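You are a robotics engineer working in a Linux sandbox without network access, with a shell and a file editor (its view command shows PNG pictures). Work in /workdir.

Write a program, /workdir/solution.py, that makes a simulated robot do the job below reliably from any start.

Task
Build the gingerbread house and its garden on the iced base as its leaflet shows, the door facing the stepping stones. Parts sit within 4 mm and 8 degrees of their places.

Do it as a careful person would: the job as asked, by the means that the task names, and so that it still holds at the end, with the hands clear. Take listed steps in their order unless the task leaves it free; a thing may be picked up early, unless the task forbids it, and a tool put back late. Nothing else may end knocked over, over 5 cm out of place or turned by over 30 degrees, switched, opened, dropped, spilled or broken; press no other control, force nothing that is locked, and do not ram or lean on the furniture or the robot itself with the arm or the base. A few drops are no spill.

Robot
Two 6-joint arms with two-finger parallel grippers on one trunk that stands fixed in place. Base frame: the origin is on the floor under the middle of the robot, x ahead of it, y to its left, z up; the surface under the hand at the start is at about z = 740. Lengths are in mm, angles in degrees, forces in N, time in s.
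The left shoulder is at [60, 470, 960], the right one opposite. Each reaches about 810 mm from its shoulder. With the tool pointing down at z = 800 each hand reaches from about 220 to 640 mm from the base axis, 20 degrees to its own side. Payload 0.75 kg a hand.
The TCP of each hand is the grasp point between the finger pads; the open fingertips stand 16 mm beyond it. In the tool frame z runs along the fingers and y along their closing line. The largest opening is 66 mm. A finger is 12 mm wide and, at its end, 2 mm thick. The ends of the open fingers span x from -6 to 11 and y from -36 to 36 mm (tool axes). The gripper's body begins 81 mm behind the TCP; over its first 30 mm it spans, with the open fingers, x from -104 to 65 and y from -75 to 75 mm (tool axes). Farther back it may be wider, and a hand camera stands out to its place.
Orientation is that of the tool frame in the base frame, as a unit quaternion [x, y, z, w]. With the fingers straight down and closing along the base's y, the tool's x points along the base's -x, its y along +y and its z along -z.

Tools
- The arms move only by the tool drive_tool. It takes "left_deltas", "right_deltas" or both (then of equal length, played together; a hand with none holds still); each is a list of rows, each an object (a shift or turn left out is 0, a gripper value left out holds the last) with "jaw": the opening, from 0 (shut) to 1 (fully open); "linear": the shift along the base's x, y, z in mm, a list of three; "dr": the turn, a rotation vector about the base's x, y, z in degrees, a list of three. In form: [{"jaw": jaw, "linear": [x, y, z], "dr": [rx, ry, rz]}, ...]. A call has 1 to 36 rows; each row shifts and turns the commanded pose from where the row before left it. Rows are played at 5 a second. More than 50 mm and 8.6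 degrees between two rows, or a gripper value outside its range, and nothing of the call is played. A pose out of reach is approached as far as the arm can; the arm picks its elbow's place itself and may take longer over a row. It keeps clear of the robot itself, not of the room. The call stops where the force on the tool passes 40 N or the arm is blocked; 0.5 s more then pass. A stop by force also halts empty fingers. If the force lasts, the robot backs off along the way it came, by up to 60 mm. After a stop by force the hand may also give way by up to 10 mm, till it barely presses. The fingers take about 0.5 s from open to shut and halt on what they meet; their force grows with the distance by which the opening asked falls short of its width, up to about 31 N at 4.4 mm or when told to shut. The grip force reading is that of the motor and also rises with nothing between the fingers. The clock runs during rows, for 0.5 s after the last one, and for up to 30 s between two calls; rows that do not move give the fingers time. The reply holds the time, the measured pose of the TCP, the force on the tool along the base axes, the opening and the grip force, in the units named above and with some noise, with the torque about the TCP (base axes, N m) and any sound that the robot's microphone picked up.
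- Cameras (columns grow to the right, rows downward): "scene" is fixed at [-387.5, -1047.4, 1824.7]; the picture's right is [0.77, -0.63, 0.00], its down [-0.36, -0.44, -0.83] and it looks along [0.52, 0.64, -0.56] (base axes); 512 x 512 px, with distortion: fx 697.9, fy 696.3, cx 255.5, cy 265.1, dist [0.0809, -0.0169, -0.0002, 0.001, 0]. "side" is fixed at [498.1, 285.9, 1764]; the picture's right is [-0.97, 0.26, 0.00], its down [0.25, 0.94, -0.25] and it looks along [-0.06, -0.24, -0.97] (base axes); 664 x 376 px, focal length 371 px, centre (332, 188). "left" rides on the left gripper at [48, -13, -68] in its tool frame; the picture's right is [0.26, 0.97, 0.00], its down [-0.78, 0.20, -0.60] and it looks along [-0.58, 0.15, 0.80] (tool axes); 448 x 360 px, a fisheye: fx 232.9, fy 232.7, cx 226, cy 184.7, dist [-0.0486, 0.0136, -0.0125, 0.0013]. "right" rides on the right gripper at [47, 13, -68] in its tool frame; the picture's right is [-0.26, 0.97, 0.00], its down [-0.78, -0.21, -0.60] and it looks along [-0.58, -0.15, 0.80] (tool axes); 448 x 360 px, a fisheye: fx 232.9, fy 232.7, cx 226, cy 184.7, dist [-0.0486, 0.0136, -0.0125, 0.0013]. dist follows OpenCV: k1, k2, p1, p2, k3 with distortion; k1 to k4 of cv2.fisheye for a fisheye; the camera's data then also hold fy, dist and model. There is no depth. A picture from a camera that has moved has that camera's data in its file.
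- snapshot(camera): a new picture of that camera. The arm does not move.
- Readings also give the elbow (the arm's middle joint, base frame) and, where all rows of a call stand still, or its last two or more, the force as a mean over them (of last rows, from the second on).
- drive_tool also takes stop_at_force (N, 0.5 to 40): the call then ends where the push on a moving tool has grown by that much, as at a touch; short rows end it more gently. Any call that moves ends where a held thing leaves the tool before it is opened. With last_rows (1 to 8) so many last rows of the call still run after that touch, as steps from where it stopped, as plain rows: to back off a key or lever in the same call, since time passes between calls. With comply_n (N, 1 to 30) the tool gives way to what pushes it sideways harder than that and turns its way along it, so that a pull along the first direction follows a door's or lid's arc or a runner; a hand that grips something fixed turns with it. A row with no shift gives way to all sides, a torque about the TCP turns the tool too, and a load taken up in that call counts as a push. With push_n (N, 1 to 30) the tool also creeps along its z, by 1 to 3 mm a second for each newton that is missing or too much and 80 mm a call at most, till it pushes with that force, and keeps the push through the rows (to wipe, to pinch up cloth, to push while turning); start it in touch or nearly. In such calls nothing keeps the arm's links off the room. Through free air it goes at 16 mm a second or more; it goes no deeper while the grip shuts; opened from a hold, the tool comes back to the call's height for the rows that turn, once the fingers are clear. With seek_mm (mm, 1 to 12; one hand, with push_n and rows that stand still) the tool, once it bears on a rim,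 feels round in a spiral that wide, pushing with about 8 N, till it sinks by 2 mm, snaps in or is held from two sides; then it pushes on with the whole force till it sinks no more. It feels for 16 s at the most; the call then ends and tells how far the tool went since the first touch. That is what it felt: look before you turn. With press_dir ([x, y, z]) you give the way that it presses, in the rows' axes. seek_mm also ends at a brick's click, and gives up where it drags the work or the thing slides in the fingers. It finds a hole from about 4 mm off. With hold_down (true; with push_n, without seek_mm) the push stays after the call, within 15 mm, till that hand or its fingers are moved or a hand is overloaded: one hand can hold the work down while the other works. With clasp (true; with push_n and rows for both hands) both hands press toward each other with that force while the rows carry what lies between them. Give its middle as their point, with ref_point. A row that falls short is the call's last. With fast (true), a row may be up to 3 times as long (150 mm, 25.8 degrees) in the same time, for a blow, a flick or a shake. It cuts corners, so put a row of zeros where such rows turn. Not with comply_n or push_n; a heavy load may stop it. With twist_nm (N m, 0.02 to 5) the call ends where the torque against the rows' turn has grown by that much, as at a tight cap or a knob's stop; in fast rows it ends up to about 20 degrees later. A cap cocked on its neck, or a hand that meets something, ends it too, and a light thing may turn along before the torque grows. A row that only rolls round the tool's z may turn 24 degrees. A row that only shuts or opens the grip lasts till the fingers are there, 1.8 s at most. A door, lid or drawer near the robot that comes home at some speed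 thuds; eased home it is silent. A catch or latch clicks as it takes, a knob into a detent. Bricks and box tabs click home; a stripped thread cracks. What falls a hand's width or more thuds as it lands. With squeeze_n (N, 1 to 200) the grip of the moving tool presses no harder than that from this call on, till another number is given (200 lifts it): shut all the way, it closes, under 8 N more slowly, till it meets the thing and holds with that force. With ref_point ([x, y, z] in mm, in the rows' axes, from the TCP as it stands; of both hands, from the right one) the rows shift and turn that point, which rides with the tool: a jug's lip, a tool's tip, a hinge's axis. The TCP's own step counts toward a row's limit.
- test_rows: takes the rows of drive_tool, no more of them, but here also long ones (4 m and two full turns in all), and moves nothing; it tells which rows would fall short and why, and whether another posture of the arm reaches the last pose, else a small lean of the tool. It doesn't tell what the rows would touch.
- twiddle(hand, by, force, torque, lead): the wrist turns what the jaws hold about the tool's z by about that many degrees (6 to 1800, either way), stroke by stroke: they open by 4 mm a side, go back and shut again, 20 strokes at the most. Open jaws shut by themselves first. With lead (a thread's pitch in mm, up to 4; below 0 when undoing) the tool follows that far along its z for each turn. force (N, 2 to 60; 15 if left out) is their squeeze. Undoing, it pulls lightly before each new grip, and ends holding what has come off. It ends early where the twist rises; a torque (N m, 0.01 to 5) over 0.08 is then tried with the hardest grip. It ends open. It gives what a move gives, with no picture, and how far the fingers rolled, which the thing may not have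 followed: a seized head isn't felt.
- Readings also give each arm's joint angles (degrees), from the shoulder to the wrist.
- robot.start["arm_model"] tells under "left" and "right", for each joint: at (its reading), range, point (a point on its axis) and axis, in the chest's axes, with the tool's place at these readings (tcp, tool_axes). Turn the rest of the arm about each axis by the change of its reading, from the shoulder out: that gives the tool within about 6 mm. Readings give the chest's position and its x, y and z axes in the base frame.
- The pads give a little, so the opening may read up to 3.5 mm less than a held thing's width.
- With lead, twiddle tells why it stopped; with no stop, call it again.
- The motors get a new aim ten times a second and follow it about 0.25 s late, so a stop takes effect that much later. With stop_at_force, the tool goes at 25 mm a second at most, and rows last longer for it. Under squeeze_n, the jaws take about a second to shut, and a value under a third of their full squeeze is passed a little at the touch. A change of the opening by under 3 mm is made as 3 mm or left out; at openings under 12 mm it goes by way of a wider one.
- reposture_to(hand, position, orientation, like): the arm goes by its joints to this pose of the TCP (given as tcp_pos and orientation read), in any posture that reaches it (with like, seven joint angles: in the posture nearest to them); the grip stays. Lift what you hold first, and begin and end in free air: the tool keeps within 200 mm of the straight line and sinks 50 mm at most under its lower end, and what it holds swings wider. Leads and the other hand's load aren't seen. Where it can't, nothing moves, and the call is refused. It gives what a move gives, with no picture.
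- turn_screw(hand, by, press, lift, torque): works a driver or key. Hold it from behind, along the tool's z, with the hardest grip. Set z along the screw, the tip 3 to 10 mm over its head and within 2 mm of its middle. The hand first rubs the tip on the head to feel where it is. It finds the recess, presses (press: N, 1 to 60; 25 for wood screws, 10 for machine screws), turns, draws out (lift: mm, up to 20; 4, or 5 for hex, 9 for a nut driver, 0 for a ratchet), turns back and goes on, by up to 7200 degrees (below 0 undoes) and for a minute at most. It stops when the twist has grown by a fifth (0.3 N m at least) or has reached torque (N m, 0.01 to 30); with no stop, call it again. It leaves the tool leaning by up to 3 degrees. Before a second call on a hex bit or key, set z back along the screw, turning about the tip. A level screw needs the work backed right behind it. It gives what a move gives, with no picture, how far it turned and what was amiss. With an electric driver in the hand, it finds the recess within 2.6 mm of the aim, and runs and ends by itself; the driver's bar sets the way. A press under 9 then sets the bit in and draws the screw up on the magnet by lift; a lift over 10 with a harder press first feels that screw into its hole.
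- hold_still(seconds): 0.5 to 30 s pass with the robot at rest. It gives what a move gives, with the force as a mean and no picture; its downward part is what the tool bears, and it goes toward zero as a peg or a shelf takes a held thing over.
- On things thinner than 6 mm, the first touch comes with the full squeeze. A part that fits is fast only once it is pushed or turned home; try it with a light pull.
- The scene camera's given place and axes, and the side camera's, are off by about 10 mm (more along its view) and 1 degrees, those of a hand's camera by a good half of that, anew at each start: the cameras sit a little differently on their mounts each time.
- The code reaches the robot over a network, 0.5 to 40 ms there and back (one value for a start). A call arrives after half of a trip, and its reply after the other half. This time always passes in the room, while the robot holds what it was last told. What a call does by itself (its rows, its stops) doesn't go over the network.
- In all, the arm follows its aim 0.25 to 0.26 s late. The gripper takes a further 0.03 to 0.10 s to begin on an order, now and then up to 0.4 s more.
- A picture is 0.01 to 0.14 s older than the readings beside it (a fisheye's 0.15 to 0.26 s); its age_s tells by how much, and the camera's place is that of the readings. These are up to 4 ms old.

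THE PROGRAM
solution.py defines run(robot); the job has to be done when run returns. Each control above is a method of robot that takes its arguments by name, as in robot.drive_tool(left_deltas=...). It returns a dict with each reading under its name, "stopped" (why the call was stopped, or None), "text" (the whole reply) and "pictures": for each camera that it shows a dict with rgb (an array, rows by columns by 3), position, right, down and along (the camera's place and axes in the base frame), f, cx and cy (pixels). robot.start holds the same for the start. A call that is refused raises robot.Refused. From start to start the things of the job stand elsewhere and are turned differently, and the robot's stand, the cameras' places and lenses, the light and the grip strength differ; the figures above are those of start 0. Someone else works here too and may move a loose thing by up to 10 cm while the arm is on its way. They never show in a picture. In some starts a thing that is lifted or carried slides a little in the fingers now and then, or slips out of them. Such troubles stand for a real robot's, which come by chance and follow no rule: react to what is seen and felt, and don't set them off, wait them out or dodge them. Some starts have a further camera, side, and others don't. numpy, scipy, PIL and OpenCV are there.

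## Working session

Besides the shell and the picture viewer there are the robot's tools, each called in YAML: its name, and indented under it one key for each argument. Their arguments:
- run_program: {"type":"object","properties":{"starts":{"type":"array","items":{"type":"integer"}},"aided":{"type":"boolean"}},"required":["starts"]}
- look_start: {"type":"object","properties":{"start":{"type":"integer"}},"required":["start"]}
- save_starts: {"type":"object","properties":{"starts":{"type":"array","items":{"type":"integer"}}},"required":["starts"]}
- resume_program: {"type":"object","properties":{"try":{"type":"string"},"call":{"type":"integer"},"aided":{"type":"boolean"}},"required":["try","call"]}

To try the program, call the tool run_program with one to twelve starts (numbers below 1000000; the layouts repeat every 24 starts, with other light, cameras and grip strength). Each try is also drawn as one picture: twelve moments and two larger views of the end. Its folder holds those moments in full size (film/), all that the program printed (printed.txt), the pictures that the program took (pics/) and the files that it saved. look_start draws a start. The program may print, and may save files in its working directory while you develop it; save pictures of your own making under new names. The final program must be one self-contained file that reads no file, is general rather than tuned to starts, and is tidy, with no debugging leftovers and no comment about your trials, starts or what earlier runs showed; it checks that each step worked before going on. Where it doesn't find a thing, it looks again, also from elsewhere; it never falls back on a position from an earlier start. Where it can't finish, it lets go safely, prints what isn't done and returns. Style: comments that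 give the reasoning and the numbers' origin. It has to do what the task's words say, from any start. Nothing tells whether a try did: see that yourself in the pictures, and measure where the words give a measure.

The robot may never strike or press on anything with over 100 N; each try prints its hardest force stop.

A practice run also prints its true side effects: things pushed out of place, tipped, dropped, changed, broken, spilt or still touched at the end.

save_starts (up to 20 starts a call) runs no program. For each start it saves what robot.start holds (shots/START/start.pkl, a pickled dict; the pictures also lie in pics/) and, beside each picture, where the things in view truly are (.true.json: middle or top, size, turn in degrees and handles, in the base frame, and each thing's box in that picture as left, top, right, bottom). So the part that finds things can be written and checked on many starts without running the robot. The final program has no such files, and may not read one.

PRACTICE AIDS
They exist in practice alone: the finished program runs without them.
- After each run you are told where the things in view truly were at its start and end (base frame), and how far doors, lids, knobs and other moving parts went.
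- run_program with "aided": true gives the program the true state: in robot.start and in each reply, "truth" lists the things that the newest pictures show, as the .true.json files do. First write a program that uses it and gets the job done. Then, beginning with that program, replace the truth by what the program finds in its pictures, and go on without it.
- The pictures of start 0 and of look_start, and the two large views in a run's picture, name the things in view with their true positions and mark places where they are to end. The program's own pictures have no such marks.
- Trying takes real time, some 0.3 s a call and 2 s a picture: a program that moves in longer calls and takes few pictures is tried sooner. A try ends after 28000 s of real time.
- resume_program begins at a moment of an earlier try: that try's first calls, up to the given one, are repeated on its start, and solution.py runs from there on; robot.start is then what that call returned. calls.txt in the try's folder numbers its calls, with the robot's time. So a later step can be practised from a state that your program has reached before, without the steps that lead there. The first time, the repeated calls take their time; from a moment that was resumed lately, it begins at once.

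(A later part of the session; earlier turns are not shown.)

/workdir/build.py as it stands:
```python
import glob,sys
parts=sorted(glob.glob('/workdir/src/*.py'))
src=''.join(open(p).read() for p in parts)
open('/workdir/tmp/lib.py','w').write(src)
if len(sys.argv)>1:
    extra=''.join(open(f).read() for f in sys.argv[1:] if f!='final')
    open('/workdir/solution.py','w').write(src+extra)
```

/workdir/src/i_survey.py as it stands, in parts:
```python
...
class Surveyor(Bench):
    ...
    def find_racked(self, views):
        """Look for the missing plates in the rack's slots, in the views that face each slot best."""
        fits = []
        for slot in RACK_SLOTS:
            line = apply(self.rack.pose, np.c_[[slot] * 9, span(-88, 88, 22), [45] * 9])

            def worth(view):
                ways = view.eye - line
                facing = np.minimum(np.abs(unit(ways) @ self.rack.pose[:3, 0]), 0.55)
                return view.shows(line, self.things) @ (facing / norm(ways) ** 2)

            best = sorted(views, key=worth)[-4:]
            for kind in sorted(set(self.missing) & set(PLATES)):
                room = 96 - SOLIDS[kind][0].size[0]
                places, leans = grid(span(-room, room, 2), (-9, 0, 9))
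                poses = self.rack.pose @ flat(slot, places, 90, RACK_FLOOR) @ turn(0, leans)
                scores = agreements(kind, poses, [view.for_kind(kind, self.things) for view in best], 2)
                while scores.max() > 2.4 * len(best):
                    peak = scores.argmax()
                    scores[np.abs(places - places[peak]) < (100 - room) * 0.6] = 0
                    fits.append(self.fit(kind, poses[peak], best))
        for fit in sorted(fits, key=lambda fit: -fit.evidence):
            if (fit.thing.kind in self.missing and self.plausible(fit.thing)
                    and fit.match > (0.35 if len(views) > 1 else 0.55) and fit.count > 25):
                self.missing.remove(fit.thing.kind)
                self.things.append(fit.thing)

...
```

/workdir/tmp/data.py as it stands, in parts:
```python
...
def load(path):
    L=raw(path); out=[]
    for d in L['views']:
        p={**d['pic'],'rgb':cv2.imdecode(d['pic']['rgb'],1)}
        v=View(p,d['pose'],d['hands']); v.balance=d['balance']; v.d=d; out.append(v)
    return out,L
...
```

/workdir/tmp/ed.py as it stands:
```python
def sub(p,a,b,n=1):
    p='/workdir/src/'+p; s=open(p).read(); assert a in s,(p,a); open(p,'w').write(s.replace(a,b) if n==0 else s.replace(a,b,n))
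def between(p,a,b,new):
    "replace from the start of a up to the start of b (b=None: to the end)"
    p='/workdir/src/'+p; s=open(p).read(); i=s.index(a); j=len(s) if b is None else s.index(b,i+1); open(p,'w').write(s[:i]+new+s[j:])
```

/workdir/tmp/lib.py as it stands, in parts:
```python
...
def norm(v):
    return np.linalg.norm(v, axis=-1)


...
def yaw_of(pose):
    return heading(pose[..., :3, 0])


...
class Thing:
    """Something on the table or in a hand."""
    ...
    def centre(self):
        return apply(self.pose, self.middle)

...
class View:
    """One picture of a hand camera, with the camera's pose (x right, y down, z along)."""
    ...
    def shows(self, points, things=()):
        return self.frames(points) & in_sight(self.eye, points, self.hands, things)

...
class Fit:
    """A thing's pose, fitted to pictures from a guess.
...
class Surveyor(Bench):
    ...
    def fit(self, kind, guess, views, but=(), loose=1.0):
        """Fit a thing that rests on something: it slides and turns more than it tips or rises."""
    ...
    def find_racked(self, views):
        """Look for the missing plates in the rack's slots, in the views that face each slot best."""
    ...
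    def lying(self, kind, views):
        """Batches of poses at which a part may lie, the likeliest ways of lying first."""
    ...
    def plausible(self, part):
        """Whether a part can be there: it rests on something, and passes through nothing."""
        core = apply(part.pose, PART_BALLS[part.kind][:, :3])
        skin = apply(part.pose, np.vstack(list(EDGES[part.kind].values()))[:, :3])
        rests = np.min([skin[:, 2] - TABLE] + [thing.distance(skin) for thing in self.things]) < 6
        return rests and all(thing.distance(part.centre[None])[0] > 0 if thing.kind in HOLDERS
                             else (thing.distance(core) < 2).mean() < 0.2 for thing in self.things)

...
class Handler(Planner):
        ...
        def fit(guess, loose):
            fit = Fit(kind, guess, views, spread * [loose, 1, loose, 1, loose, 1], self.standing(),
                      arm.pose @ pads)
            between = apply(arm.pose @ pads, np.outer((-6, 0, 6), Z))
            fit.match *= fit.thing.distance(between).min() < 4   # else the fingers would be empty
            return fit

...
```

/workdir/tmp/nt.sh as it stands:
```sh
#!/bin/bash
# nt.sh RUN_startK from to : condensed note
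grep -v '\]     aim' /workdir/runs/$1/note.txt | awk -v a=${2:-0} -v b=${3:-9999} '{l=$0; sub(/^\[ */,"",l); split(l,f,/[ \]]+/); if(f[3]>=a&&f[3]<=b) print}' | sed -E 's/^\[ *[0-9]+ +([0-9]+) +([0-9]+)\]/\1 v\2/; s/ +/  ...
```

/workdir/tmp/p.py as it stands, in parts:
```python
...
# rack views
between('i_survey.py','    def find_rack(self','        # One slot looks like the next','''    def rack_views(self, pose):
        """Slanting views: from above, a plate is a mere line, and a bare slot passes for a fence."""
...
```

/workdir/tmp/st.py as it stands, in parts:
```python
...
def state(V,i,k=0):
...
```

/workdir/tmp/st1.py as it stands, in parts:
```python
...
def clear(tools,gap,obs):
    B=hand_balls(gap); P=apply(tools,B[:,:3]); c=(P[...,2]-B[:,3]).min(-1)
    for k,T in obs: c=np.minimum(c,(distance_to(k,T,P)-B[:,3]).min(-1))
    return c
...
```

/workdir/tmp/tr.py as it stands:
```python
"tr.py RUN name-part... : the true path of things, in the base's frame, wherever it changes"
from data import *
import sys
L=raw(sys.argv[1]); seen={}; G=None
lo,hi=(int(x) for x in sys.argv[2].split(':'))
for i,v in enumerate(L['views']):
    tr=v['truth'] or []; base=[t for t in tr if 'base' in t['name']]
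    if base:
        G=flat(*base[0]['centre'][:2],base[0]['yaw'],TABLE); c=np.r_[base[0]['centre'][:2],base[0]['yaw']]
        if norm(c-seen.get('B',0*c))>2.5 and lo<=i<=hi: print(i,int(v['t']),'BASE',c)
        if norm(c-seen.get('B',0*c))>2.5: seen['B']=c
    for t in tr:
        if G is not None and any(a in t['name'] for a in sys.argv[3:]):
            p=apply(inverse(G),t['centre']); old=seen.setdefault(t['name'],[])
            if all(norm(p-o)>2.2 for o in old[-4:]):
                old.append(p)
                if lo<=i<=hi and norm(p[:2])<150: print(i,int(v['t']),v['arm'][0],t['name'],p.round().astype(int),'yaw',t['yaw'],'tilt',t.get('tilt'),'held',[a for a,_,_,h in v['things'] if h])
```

```bash
cd /workdir/tmp && cat > q3.py <<'E'
"fences in the rack: surveys, and 140's later looks"
from st import *
import re
def part(run,lo,hi):
    out={}
    for f in sorted(glob.glob(f'/workdir/runs/{run}/log*.pkl')):
        a=int(f[-8:-4])
        if a>hi or a+95<lo: continue
        for j,d in enumerate(pickle.load(open(f,'rb'))['views']):
            if lo<=a+j<hi:
                v=S.View({**d['pic'],'rgb':cv2.imdecode(d['pic']['rgb'],1)},d['pose'],d['hands']); v.balance=d['balance']; v.d=d; out[a+j]=v
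    return [out[k] for k in sorted(out)]
def marks(run,word): return [int(m.group(1)) for l in open('../runs/%s/note.txt'%run) for m in [re.match(r'\[ *\d+ +\d+ +(\d+)\] '+word,l)] if m]
if __name__=='__main__':
  FITS=[]; _i=S.Fit.__init__
  def init(s,k,*a,**kw): _i(s,k,*a,**kw); FITS.append(s)
  S.Fit.__init__=init
  for k in range(134,144):
    run='036_start%d'%k; e=marks(run,'prepare')[0]; V=part(run,0,e+1); b=state(V,e,k)
    true=[t.centre for t in b.things if t.kind=='fence']; b.things=[t for t in b.things if t.kind!='fence']; b.missing=['fence']*4; FITS.clear()
    b.find_racked(V[8:22]); print(k,len(b.missing),' '.join('%.0f:m%.2f n%d'%(min(norm(f.thing.centre-c) for c in true),f.match,f.count) for f in sorted(FITS,key=lambda f:-f.evidence)[:7]),flush=True)
  run='036_start140'
  for e in marks(run,'take_stock')[1:]:
    s=max(x for x in marks(run,'follow base') if x<e); V=part(run,s-10,e+1); b=state(V,len(V)-1,140)
    b.things=[t for t in b.things if t.kind!='fence' or t.seat is not None]; b.missing=['fence']*2; FITS.clear(); b.find_racked(V[:-1])
    print(e,len(b.missing),' '.join('%s:m%.2f n%d'%(f.thing.centre.round(),f.match,f.count) for f in sorted(FITS,key=lambda f:-f.evidence)[:4]),flush=True)
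    for j,batch in enumerate(b.lying('fence',V[:10])):
        near=lambda spot:[v for v in sorted(V[:10],key=lambda v:norm(v.eye-spot)) if v.shows(spot[None])[0]][:3]
        F=[b.fit('fence',g,near(S.Thing('fence',g).centre)) for g in batch]
        print('    ',j,' '.join('%s %.0f:m%.2f n%d%s'%(f.thing.centre.round(),yaw_of(f.pose),f.share,f.count,'' if b.plausible(f.thing) else 'X') for f in F))
        if j==1: break
E
python3 q3.py; python3 tr.py 036_start140 300:330 fence;  python3 - <<'E'
from q3 import *
V=part('036_start140',318,440)
print({(tuple(t['centre']),t['tilt'],t['yaw']) for v in V for t in v.d['truth'] or [] if 'fence' in t['name']})
E
```

```text
134 1 0:m0.78 n208 0:m0.68 n218 0:m0.66 n219 19:m0.50 n207 19:m0.49 n213 19:m0.47 n223 19:m0.46 n213
135 1 0:m0.72 n211 0:m0.69 n219 0:m0.68 n207 19:m0.53 n207 20:m0.49 n210 19:m0.47 n221 171:m0.74 n39
136 1 0:m0.71 n211 0:m0.70 n187 0:m0.57 n173 19:m0.50 n205 19:m0.47 n214 19:m0.47 n221 251:m0.79 n9
137 1 0:m0.63 n221 0:m0.59 n219 1:m0.54 n172 19:m0.48 n216 19:m0.46 n213 19:m0.41 n215 169:m0.56 n20
138 1 1:m0.58 n207 1:m0.60 n176 0:m0.49 n180 19:m0.43 n204 19:m0.39 n212 170:m0.71 n23 250:m0.60 n21
139 1 1:m0.75 n215 0:m0.70 n214 1:m0.67 n183 19:m0.57 n204 19:m0.52 n218 19:m0.46 n212 19:m0.41 n205
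140 1 0:m0.74 n219 0:m0.71 n193 1:m0.68 n140 19:m0.49 n211 19:m0.53 n161 19:m0.48 n212 19:m0.50 n147
141 1 0:m0.73 n175 2:m0.72 n115 1:m0.68 n127 19:m0.51 n165 19:m0.51 n112 19:m0.50 n101 19:m0.43 n131
142 1 1:m0.68 n180 1:m0.70 n170 1:m0.63 n169 19:m0.47 n167 19:m0.46 n170 19:m0.46 n168 19:m0.42 n178
143 0 2:m0.78 n190 0:m0.80 n152 0:m0.65 n134 19:m0.58 n136 19:m0.52 n173 19:m0.53 n168 169:m0.65 n24
316 1 [387. 158. 764.]:m0.77 n149 [386. 177. 764.]:m0.47 n160 [385. 196. 764.]:m0.26 n172
     0 [759. 162. 743.] -168:m0.20 n95X [785. 161. 743.] 13:m0.29 n42X [811. 167. 743.] 13:m0.31 n39 [ 783. -287.  743.] -23:m0.08 n53
     1 [386. 120. 759.] 82:m0.19 n96X [362. 170. 759.] 1:m0.17 n123 [161. 158. 760.] 90:m0.08 n189 [669.  11. 759.] 85:m0.05 n246
340 1 [387. 158. 766.]:m0.61 n228 [385. 177. 766.]:m0.48 n198 [385. 196. 765.]:m0.24 n178
     0 [ 848. -274.  743.] -0:m0.12 n49X [577. 130. 744.] 3:m0.15 n196 [ 828. -273.  743.] -0:m0.17 n111X [ 780. -273.  743.] 0:m0.19 n127X
     1 [205. 161. 760.] 176:m0.51 n193 [ 230. -468.  760.] -98:m0.08 n273 [186. 162. 760.] 177:m0.39 n189 [276. 139. 759.] -99:m0.03 n94
383 2 [630. 273. 763.]:m0.00 n206
     0 [783. 180. 743.] 27:m0.38 n32 [ 155. -435.  743.] 90:m0.12 n338 [ 155. -401.  743.] 91:m0.08 n321 [ 155. -382.  743.] 90:m0.06 n306
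     1 [204. 162. 758.] 176:m0.50 n308 [186. 163. 759.] 176:m0.36 n287 [223. 160. 759.] 173:m0.31 n278 [169. 341. 759.] -92:m0.00 n108
412 2 
     0 [614. 132. 744.] -4:m0.09 n118 [ 809. -273.  741.] -1:m0.25 n108X [ 828. -273.  741.] -0:m0.24 n110X [ 776. -274.  743.] 0:m0.15 n179X
     1 [172. 210. 759.] 92:m0.00 n61 [204. 161. 759.] -5:m0.59 n87 [171. 229. 759.] 92:m0.00 n66 [171. 248. 759.] 92:m0.00 n80
436 2 
     0 [649. 233. 743.] 94:m0.15 n86 [849. 168. 743.] 4:m0.24 n49 [ 163. -557.  743.] 148:m0.19 n68 [ 312. -542.  743.] 108:m0.14 n183
     1 [205. 161. 759.] -4:m0.50 n73 [ 721. -535.  758.] 90:m0.21 n228 [186. 162. 759.] 177:m0.24 n157 [ 730. -554.  759.] 93:m0.29 n183
{((388.0, 158.0, 764.0), 0, -86.0), ((383.0, -88.0, 773.0), 3, -3.0), ((384.0, -88.0, 768.0), 0, -3.0), ((387.0, 158.0, 788.0), 3, -86.0), ((206.0, 162.0, 759.0), 0, 175.0), ((260.0, -81.0, 768.0), 0, 177.0), ((385.0, -87.0, 789.0), 1, -3.0), ((383.0, -89.0, 924.0), 1, -3.0), ((383.0, -90.0, 791.0), 3, -4.0), ((339.0, 159.0, 917.0), 27, -126.0), ((382.0, -90.0, 791.0), 3, -4.0), ((384.0, -88.0, 776.0), 9, -3.0), ((384.0, -87.0, 776.0), 1, -3.0), ((383.0, -88.0, 776.0), 9, -3.0), ((385.0, -88.0, 769.0), 1, -3.0), ((339.0, 160.0, 917.0), 27, -126.0), ((260.0, -82.0, 768.0), 0, 177.0)}
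```

```bash
cd /workdir/tmp && python3 - <<'E'
from ed import *
sub('i_survey.py',"and fit.count > 25):\n                self.missing","and fit.count > 10 + 12 * len(fit.views)):\n                self.missing")
E
for k in 134 135 136 137 138 139 140 141 142 143; do echo "== $k: lowers: $(grep '] lower' ../runs/036_start$k/note.txt | awk '{for(i=1;i<=NF;i++) if($i=="lower") printf "%s ", substr($(i+1),1,4)}' | tr ' ' '\n' | uniq -c | awk '{printf "%s:%s ",$2,$1}')"; W=150 bash nt.sh 036_start$k | grep -E "TROUBLE|UNSEATED|STOP|take_stock" | grep -v fence; done
```

```text
== 134: lowers: wall:2 wind:1 door:1 roof:3 cand:1 foot:2 poin:3 stem:1 loll:4 cap:1 fenc:9 
716 v107 inspect TROUBLE the roof is no longer where it was [('inspect', 2606)]
803 v122 take_stock missing []
== 135: lowers: wall:3 wind:1 door:1 roof:2 cand:1 foot:5 poin:3 stem:1 loll:12 cap:1 fenc:19 
1110 v185 sight_base TROUBLE the base is no longer where it was [('sight_base', 2366)]
1212 v201 take_stock missing []
2256 v418 verify UNSEATED lollipop [361 36 775]m0.22 n180 [0 -0 -0 -0.8 -1.8 -1.8]
2382 v434 take_stock missing []
== 136: lowers: wall:2 wind:1 door:1 roof:2 cand:1 foot:2 poin:2 stem:1 loll:4 cap:1 fenc:7 
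833 v122 inspect TROUBLE the right arm did not get there: it lags [('inspect', 2603), ('examine', 1649), ('look', 1261), ('snap', 1252), ('play', 1030
942 v140 take_stock missing []
== 137: lowers: wall:2 wind:1 door:1 roof:2 cand:1 foot:4 poin:4 stem:4 loll:2 cap:1 fenc:5 
== 138: lowers: wall:2 wind:1 door:1 roof:2 cand:1 foot:2 poin:2 stem:2 loll:2 cap:1 fenc:6 
== 139: lowers: wall:3 wind:1 door:1 roof:3 cand:1 foot:6 poin:2 stem:2 loll:2 cap:1 fenc:19 
368 v52 take_stock missing []
1951 v292 verify UNSEATED stem [285 -62 760]m0.36 n118 [-1.1 -6.9 -0.8 -0.6 1.1 -0.4]
2028 v305 take_stock missing []
== 140: lowers: wall:2 wind:1 door:1 roof:3 cand:1 foot:3 poin:4 stem:1 loll:2 cap:1 fenc:3 
725 v119 verify UNSEATED roof [286 30 835]m0.90 n463 [0 3.8 -0.2 -0.1 0.6 0.8]
811 v135 take_stock missing []
1775 v316 take_stock missing []
1810 v318 STOP stopped in row 1 (right hand): the held thing left the tool; the commanded pose is now the measured one
1811 v318 hand_over TROUBLE the left arm did not get there: stopped in row 1 (right hand): the held thing left the tool; the commanded pose is now the
1949 v340 take_stock missing []
2200 v383 take_stock missing []
2392 v412 take_stock missing []
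2553 v436 take_stock missing []
== 141: lowers: wall:2 wind:6 door:1 roof:2 cand:1 foot:2 poin:2 stem:1 loll:13 cap:1 fenc:7 
== 142: lowers: wall:2 wind:1 door:1 roof:2 cand:1 foot:2 poin:2 stem:1 loll:2 cap:1 fenc:3 
327 v49 take_stock missing []
821 v128 inspect TROUBLE the roof is no longer where it was [('inspect', 2606)]
903 v143 take_stock missing []
== 143: lowers: wall:2 wind:1 door:1 roof:3 cand:1 foot:3 poin:2 stem:1 loll:2 cap:1 fenc:7 
855 v125 STOP stopped in row 9 (right hand): the held thing left the tool; the commanded pose is now the measured one
856 v125 pick TROUBLE the right hand has lost its load [('pick', 2248), ('lift', 2235), ('glide', 1062), ('follow', 1049), ('play', 1028), ('check_loa
963 v144 take_stock missing []
```

```bash
cd /workdir; ls; ls tmp | head -80; wc -l src/*.py; python3 build.py && echo built
```

```text
build.py
note.txt
pics
runs
shots
solution.py
src
src_v1
src_v2
src_v3
src_v4
src_v5
src_v6
src_v7
start0
tmp
CAL.pkl
D.pkl
FC.npy
FV.pkl
RC.pkl
S.pkl
a.png
a.txt
all.sh
all0.png
all1.png
an6.py
an6b.py
an6c.py
an6d.py
an8.py
an9.py
b.png
b.txt
ba.py
ba2.py
ba3.py
c1.py
c2.py
c3.py
cal0.py
cam.py
cap.py
cap2.py
chk.py
chk2.py
d1.py
d10.py
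d11.py
d2.py
d3.py
d4.py
d5.py
d6.py
d7.py
d8.py
d9.py
data.py
dbg.py
e1.py
e10.py
e11.py
e12.py
e13.py
e14.py
e15.py
e16.py
e17.py
e2.py
e20.py
e3.py
e4.py
e5.py
e6.py
e7.py
e8.py
e9.py
e9b.py
ed.py
est.py
ev.py
ex.py
f1.txt
f2.txt
f3.py
f4.py
fake.py
fake2.py
fc.py
fc2.py
fc3.py
fe.py
fe.sh
fr.py
g1.py
   130 src/a_maths.py
    72 src/b_kin.py
   207 src/c_shapes.py
   163 src/d_edges.py
   383 src/e_vision.py
   176 src/f_arm.py
   211 src/g_bench.py
    58 src/h_calibrate.py
   311 src/i_survey.py
    92 src/j_grasps.py
   423 src/k_plan.py
   333 src/l_handle.py
   283 src/m_build.py
  2842 total
built
```

```bash
cd /workdir; cat build.py; cat src/m_build.py
```

```text
import glob,sys
parts=sorted(glob.glob('/workdir/src/*.py'))
src=''.join(open(p).read() for p in parts)
open('/workdir/tmp/lib.py','w').write(src)
if len(sys.argv)>1:
    extra=''.join(open(f).read() for f in sys.argv[1:] if f!='final')
    open('/workdir/solution.py','w').write(src+extra)


# ---------------------------------------------------------------------------------------------
# The job
# ---------------------------------------------------------------------------------------------

def at_rest(kind, seat):
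    return raised(seat, -FALL.get(kind, 0))


def hung(kind, seat):
    """The poses of a plate that has one end of its foot in the slot and the other on its rim."""
    if kind not in FOOT:
        return []
    ends, tilt = np.array([-1, 1]), np.degrees(np.arcsin(SLOT_DEPTH / 2 / FOOT[kind]))
    return seat @ shift(ends * (FOOT[kind] - 2)) @ turn(1, ends * tilt) @ shift(-ends * FOOT[kind])


def sits(thing, seat, within=3.2):
    """Whether a part is as near its place as the task asks, 4 mm and 8 degrees.

    What is to take another part must stand more upright than that. A lollipop leans as far as its
    hole lets it, so it is its height that tells.
    """
    pose = at_rest(thing.kind, seat)
    off = (thing.centre - apply(pose, thing.middle)) * ([0.5, 0.5, 1] if thing.kind == 'lollipop' else 1)
    return norm(off) < within and misfit(thing, pose)[1] < (4 if thing.kind in ('wall', 'footed tree') else 8)


class Builder(Handler):
    def __init__(self, robot):
        super().__init__(robot)
        self.rack_place = None   # where the rack stood at first
        self.arranged = False    # base and rack stand within reach
        self.doubtful = False    # something may have moved unseen
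        # Odd pictures can also leave a fit or a plan with nothing to work on.
        self.mishaps = (Trouble, robot.Refused, ValueError, LookupError, cv2.error)

    def go_home(self):
        for arm in sorted(self.arms, key=lambda arm: -abs(arm.pose[1, 3])):
            with contextlib.suppress(Trouble):
                self.send_home(arm)

    def prepare(self):
        self.go_home()
        self.calibrate(4)
        self.survey()
        self.rack_place, self.doubtful = Thing('rack', self.rack.pose), bool(self.missing)

    def write_off(self):
        self.missing += [thing.kind for thing in self.things if thing.lost]
        self.things = [thing for thing in self.things if not thing.lost]

    def take_stock(self):
        """After a mishap: look the table over, follow the holders, and find what is lost."""
        self.write_off()
        self.go_home()
        self.floor = TABLE + 125
        try:
            views = self.overview()
            for holder in [thing for thing in self.things if thing.kind in HOLDERS]:
                self.follow(holder, views)
        finally:
            self.floor = TABLE
        self.review()
        self.write_off()
        if set(self.missing) & set(PLATES):
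            with contextlib.suppress(Trouble):
                views += self.rack_views(self.rack.pose)
        self.find_missing(views)
        for kind, seat in self.todo():   # a part may have slipped right into its place
            if not any(kind in BEARS.get(other, ()) for other, _ in self.todo()):
                for thing, like in itertools.product(self.loose(kind), seat @ SYMMETRY[kind]):
                    if sits(thing, self.base.pose @ like):
                        thing.seat = like
        self.doubtful = False

    def follow(self, holder, views):
        """If a holder has been moved, find it; what it carries has gone along."""
        fit, group = self.fit(holder.kind, holder.pose, views, [holder]), [holder, *self.riders(holder)]

        def backing(fit):
            carry = fit.pose[None] @ inverse(holder.pose)
            return sum(agreements(thing.kind, carry @ thing.pose, views, 2)[0] for thing in group)

        if fit.match < 0.5:
            guesses = sweep(holder.kind, flat(0, 0, 0), views,
                            [thing for thing in self.things if thing not in group],
                            allowed=lambda ground: norm(ground - holder.centre) < 130)
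            guesses = [guess @ turn(2, 180 * (guess[:3, 0] @ holder.pose[:3, 0] < 0)) @ shift(x)
                       for guess in guesses for x in ((-41, 0, 41) if holder is self.rack else (0,))]
            fits = [self.fit(holder.kind, guess, views, group) for guess in guesses]
            fit = max([fit] + [each for each in fits if each.match > 0.5], key=backing)
        if norm(fit.thing.centre - holder.centre) > 4 and fit.match > 0.3:
            self.shift_holder(holder, flat(*fit.pose[:2, 3], yaw_of(fit.pose), holder.pose[2, 3]))
            self.arranged = False

    def inspect(self, thing):
        """A close look at a part, to bring its pose up to date."""
        fit = self.examine(thing, 0.55)
        if fit.match < (0.4 if upright(thing.kind, thing.pose) else 0.47):
            thing.lost = True
            raise Trouble(f'the {thing.kind} is no longer where it was')
        thing.pose = fit.pose

    def take(self, things, seat_costs=None):
        """Pick up the handiest of these parts; returns the arm that holds it."""
        seat_costs = seat_costs or dict.fromkeys(self.arms, LAYING[things[0].kind])
        plan, doubted = self.plan_pick(things, seat_costs), None
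        for _ in range(3):
            if plan:
                self.inspect(plan[0])
                plan = self.plan_pick(plan[:1], seat_costs)
            if not plan:
                break
            if self.pick(*plan, trust=doubted is not None and misfit(plan[0], doubted)[0] < 3):
                return plan[1]
            doubted = plan[0].pose
        self.arranged = False
        raise Trouble(f'no {things[0].kind} can be reached')

    def arrange(self):
        """The arms are too short for the kit as it is laid out: draw rack and base nearer."""
        self.arranged = self.setbacks > 2   # if this keeps failing, make do as things stand
        for holder, costs in ((self.rack, self.rack_costs), (self.base, self.base_costs)):
            for _ in range(8):
                step = self.plan_site(holder, costs(), [self.rack_place] * (holder is self.base))
                if not norm(step):
                    break
                self.haul(holder, step)
        self.arranged = True

    def haul(self, holder, step):
        """Shift a holder by a step; but if a loose part lies in its way, only move that aside."""
        others = [thing for thing in self.standing(*self.riders(holder)) if thing.kind in RESTS]
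        hits = self.in_the_way(holder, step, [thing for thing in others if thing.seat is None])
        if hits:
            lane = swept(holder, 1.15 * step)
            arm = self.take(hits[:1], self.clearing_costs(hits[0], lane))
            self.put_down(arm, self.plan_put_down(arm, lane=lane))
        else:
            self.drag(holder, step)
            self.find_holder(holder)

    def find_holder(self, holder):
        if holder is self.base:
            self.calibration.base_moved()
            self.calibrate(3)
        else:
            views = [self.look(apply(holder.pose, [x, 0, 30]), distances=(220, 260, 300))
                     for x in (-60, 60)]
            self.shift_holder(holder, self.fit(holder.kind, holder.pose, views, [holder], 2).pose)

    def verify(self, thing, views):
        """See that a built-in part is at its seat, or else count it as loose again."""
        pose = self.base.pose @ thing.seat
        spots, fits = apply(pose, PART_BALLS[thing.kind][:, :3]), []
        borne = [other for other in self.built() if thing in self.bearers(other.kind, other.seat)]
        # Some room is left for the pictures' error, as long as the part is easily taken out again.
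        within = 4.2 if borne or thing.kind in FALL else 3.2
        for side in (None, pose[:3, 1], -pose[:3, 1], pose[:3, 0]):
            if side is not None:
                with contextlib.suppress(Trouble):
                    views = views[-1:] + [self.look(spots, wish=from_side(side + Z), but=[thing])]
                    self.sight_base(views[-1:])
            pose = self.base.pose @ thing.seat
            for loose in (0.7, 2.5):
                rivals = [self.fit(thing.kind, guess, views, [thing], loose)
                          for guess in [at_rest(thing.kind, pose), *hung(thing.kind, pose)]]
                fits.append(max(rivals, key=lambda fit: fit.match + 0.02 * (fit is rivals[0])))
                if fits[-1].match > 0.45 and sits(fits[-1].thing, pose, within):
                    return
        fits.append(self.refit(thing.kind, at_rest(thing.kind, pose), views, [thing]))
        fit = max(fits, key=lambda fit: fit.match)
        # But for a roof, what bears another part is held in place by it, and mostly hidden.
        if fit.count > 25 and (thing.kind == 'roof' or not borne):
            thing.pose, thing.lost = fit.pose, fit.match < 0.45
            for each in [thing, *borne]:
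                each.seat = None
            print(f'The {thing.kind} is not at its place.')
            self.doubtful = True

    def review(self):
        """Verify all that is built, the latest first, in pictures from all round."""
        views = []
        for bearing in (45, 135, 225, 315) if self.built() else ():
            with contextlib.suppress(Trouble):
                way = self.base.pose[:3, :3] @ turn(2, bearing)[:3, 0]
                views.append(self.look(self.base.centre + 45 * way + 35 * Z,
                                       distances=(220, 260, 320), wish=from_side(way + Z)))
        self.sight_base(views)
        for thing in self.built()[::-1]:
            if thing.seat is not None:
                self.verify(thing, views)

    def build_in(self, kind, seat):
        """One step toward getting a part to this seat."""
        arm = next((arm for arm in self.arms if arm.load), None)
        strays = sorted((thing for thing in self.riders(self.base) if thing.seat is None),
                        key=lambda thing: -thing.centre[2])
        if arm and arm.load.kind != kind:
            self.put_away(arm)
            return
        seat_costs = self.seat_costs(kind, seat)
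        if arm and arm.faults < 2 and np.isfinite(self.plan_seating(arm, self.base.pose @ seat)[0]
                                                  + unseen(kind, arm.hold)):
            thing, views = arm.load, self.seat(arm, seat)
            if views:
                self.sight_base(views)
                self.verify(thing, views)
        elif arm and (kind in PLATES or kind == 'cap' and arm.hold[2, 2] > 0):   # upside down
            self.hand_over(arm, seat_costs)
        elif arm:
            self.put_down(arm, self.plan_put_down(arm, seat_costs))
        elif strays and strays[0].kind != kind:
            self.take(strays[:1])
        elif self.loose(kind):
            self.take(strays[:1] or self.loose(kind), seat_costs)
        else:
            raise Trouble(f'no {kind} can be found')

    def put_rack_back(self):
        for _ in range(3):
            step = (self.rack_place.centre - self.rack.centre) * [1, 1, 0]
            if norm(step) > 20:
                self.haul(self.rack, step)

    def step(self):
        """Do the next thing that needs doing; returns whether all is done."""
        if not self.rack_place:
            self.prepare()
        elif self.doubtful:
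            self.take_stock()
        elif not self.todo():
            if self.setbacks < 4:
                self.put_rack_back()
            self.review()
            return not self.todo()
        elif not self.arranged and not any(arm.load for arm in self.arms):
            self.arrange()
        else:
            self.build_in(*self.todo()[0])
        return False

    def work(self):
        """Go on till all is done, or till many steps in a row have built nothing in."""
        least = len(PARTS)
        while self.idle < 40:
            try:
                if self.step():
                    return
            except self.mishaps as trouble:
                print(f'Looking again: {trouble}.')
                self.doubtful, self.setbacks = True, self.setbacks + 1
            self.idle += 1
            if len(self.todo()) < least:
                least, self.idle, self.setbacks = len(self.todo()), 0, 0

    def wind_up(self):
        """Lay down what is still held, take the hands away, and say what is not done."""
        self.idle = self.setbacks = 0
        for _, arm in itertools.product(range(4), self.arms):
            with contextlib.suppress(*self.mishaps):
                if arm.load:
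                    self.setbacks += 1
                    self.put_away(arm)
        with contextlib.suppress(*self.mishaps):
            if self.rack_place:
                self.put_rack_back()
        with contextlib.suppress(*self.mishaps):
            self.go_home()
        if self.todo():
            print('Not built in: ' + ', '.join(kind for kind, _ in self.todo()) + '.')
        else:
            print('The house and its garden are built.')
        if self.rack_place and norm(self.rack_place.centre - self.rack.centre) > 50:
            print('The rack is not back at its place.')


def run(robot):
    builder = Builder(robot)
    builder.work()
    builder.wind_up()
```

```bash
cd /workdir; cat tmp/all.sh; (time timeout 500 python3 tmp/fake2.py 20 2>&1 | tail -15) 2>&1; cat tmp/s1.py; cat tmp/e16.py | head -80
```

```text
#!/bin/bash
cd /workdir/tmp; export OMP_NUM_THREADS=1 OPENBLAS_NUM_THREADS=1
python3 fake2.py 0 1 2 3 4 5 6 7 8 9 10 11 > f1.txt 2>&1 &
python3 fake2.py 12 13 14 15 16 17 18 19 20 21 22 23 > f2.txt 2>&1; wait
20 base [-180.   40.] wall:L>L1 wall:L>L1 wind:L>L0 door:L>L1 roof:R>R2 roof:R>R1 cand:R>R1 foot:L>L3 foot:L>L3 poin:L~>R5 poin:L~>R2 stem:R>R2 loll:R>R1 loll:R>R1 cap:R>R1 fenc:L>L4 fenc:L~TROUBLE the left hand has lost its load [('step', 2801), ('build_in', 2771), ('<lambda>', 26), ('hand_over', 2362), ('<lambda>', 26), ('close_on', 2254), ('grip', 1111), ('play', 1068), ('check_load', 1033)] | 858 s sim, 36 cpu

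real	0m36.724s
user	0m35.178s
sys	0m1.728s
def setup(robot):
    LIMIT[0]=3400; MAXSET[0]=3
def trace(cls,name,show=lambda s,a,r:''):
    @wrap_method(cls,name)
    def _(f,s,*a,**k):
        try: r=f(s,*a,**k)
        except Trouble as e:
            if not hasattr(e,'told'): e.told=1; say(name,'TROUBLE',e,[(x.name,x.lineno) for x in traceback.extract_tb(e.__traceback__) if x.name not in('_','<lambda>')])
            raise
        t=show(s,a,r)
        if t is not None: say(name,t)
        return r
def tinfo(t): return '%s %s'%(t.kind,t.centre.round())
trace(Handler,'pick',lambda s,a,r:'%s %s %s tilt %.0f gap %.1f slack %.0f'%(r,tinfo(a[0]),a[1].name,angle_between(a[1].pose[:3,2],-Z),a[1].gap,a[1].slack(a[1].pose)))
trace(Handler,'hand_over',lambda s,a,r:'%s'%s.other(a[0]).pose[:3,3].round()); trace(Handler,'put_down',lambda s,a,r:a[1][:3,3].round()); trace(Handler,'drag',lambda s,a,r:'%s %s'%(tinfo(a[0]),a[1]))
trace(Builder,'find_holder',lambda s,a,r:'%s %.0f'%(tinfo(a[0]),yaw_of(a[0].pose)))
LASTFIT=[]
@wrap_method(Fit,'__init__')
def _(f,s,*a,**k): f(s,*a,**k); LASTFIT.append(s); del LASTFIT[:-12]
def finfo(f): return 'm%.2f n%d %s'%(f.match,f.count,f.step.round(1))
STK=[]
_fs=find_stick
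def find_stick(views,pose):
    r=_fs(views,pose); STK[:]=['sc %s turn %.0f'%(r[1],angle_between(r[0][:3,2],pose[:3,2]))]; return r
@wrap_method(Handler,'gauge')
def _(f,s,arm,views):
    LASTFIT.clear(); STK.clear(); r=f(s,arm,views); b=max(LASTFIT,key=lambda x:x.match-.03*LASTFIT.index(x)); at=''
    if LOW:
        Q=inverse(s.base.pose@LOW[0])@arm.load.pose
        at='AT %s'%difference(np.eye(4),Q).round(1) if not STK else 'TIP %s lean %.0f'%((apply(Q,-BALL*Z)+BALL*Z).round(1),angle_between(Q[:3,2],Z))
    say('  gauge v%d'%len(views),'' if r else 'UNSEEN','try%d'%LASTFIT.index(b),finfo(b),*STK,at); return r
trace(Handler,'sight_base',lambda s,a,r:None if min(f.match for f in LASTFIT[-1-len(a[0]):])>.7 and max(norm(f.step[:3]) for f in LASTFIT[-1-len(a[0]):])<2 else ' | '.join('m%.2f n%d %s'%(f.match,f.count,f.step[:3].round(1)) for f in LASTFIT[-1-len(a[0]):]))
trace(Builder,'inspect',lambda s,a,r:tinfo(a[0])+finfo(LASTFIT[-1]))
trace(Builder,'verify',lambda s,a,r:('SEATED ' if a[0].seat is not None else 'UNSEATED ')+tinfo(a[0])+finfo(LASTFIT[-1]))
trace(Builder,'review',lambda s,a,r:'done')
def after(b): pass
trace(Builder,'follow',lambda s,a,r:tinfo(a[0])+finfo(LASTFIT[-1]))
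trace(Builder,'take_stock',lambda s,a,r:'missing %s'%s.missing)
trace(Builder,'prepare',lambda s,a,r:'missing %s %s'%(s.missing,[tinfo(t) for t in s.things if t.kind not in PLATES]))
trace(Builder,'step',lambda s,a,r:None)
@wrap_method(Handler,'close_on')
def _(f,s,arm,thing,grasp,width):
    say('  pregrasp',finfo(LASTFIT[-1]))
    try: f(s,arm,thing,grasp,width)
    finally: say('  closed %.1f/%.0f force %.1f'%(arm.gap,width,NOW['last'][arm.name+'_grip_force']),difference(np.eye(4),inverse(thing.pose@grasp)@arm.pose).round(1))
LOW=[]
@wrap_method(Handler,'lower')
def _(f,s,arm,seat,*a):
    LOW.append(seat); say('lower',arm.load.kind,arm.name,'tilt %.0f slack %.0f'%(angle_between(arm.pose[:3,2],-Z),arm.slack(arm.pose))); B[:]=[s]
    try: return f(s,arm,seat,*a)
    finally: LOW.clear()
B=[]
@wrap_method(Arm,'glide')
def _(f,s,goal,*a,**k):
    f(s,goal,*a,**k)
    if LOW:
        P=inverse(B[0].base.pose@LOW[0]); say('    aim',(P@goal@s.hold)[:3,3].round(1),'err',difference(P@goal@s.hold,P@s.load.pose).round(1))
@wrap_method(Surveyor,'confirm')
def _(f,s,fit):
    r=f(s,fit); say('confirm',fit.thing.kind,fit.thing.centre.round(),round(fit.match,2),bool(r),finfo(LASTFIT[-1]),len(LASTFIT[-1].views)); return r
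SKIP=[]; LIMIT=[1e9]; MAXSET=[99]
@wrap_method(Planner,'todo')
def _(f,s): return [p for p in f(s) if p[0] not in SKIP]
@wrap_method(Builder,'step')
def _(f,s):
    if NOW['t']>LIMIT[0] or s.setbacks>MAXSET[0]: raise TimeoutError('time')
    if len(VIEWS)-DONE[0]>60: dump()
    try: return f(s)
    except Trouble: raise
    except Exception: say(traceback.format_exc()); raise
def layout(robot):
    b=[t for t in robot.start['truth'] if 'base' in t['name']][0]['centre']
    return min(BASES,key=lambda k:norm(np.array(BASES[k])-b[:2]))
HOUSE=['wall','window gable','door gable','roof','candy stick']; GARDEN=[k for k in RESTS if k not in HOUSE]
def run(robot):
    setup(robot); b=Builder(Spy(robot))
    try: b.work(); b.wind_up(); after(b); say('TODO',[k for k,_ in b.todo()])
    except Exception: say(traceback.format_exc()); b.snap(b.arms[0])
    finish()
BASES={0: (505, 56), 1: (556, 67), 2: (472, 41), 3: (449, 77), 4: (506, 42), 5: (544, 73), 6: (509, 30), 7: (552, -20), 8: (552, -70), 9: (447, -7), 10: (509, -70), 11: (556, -12), 12: (566, 28), 13: (527, -49), 14: (538, 37), 15: (531, -86), 16: (632, -109), 17: (537, 42), 18: (535, -165), 19: (536, -48), 20: (538, -41), 21: (538, 41), 22: (539, 89), 23: (563, -21)}
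```

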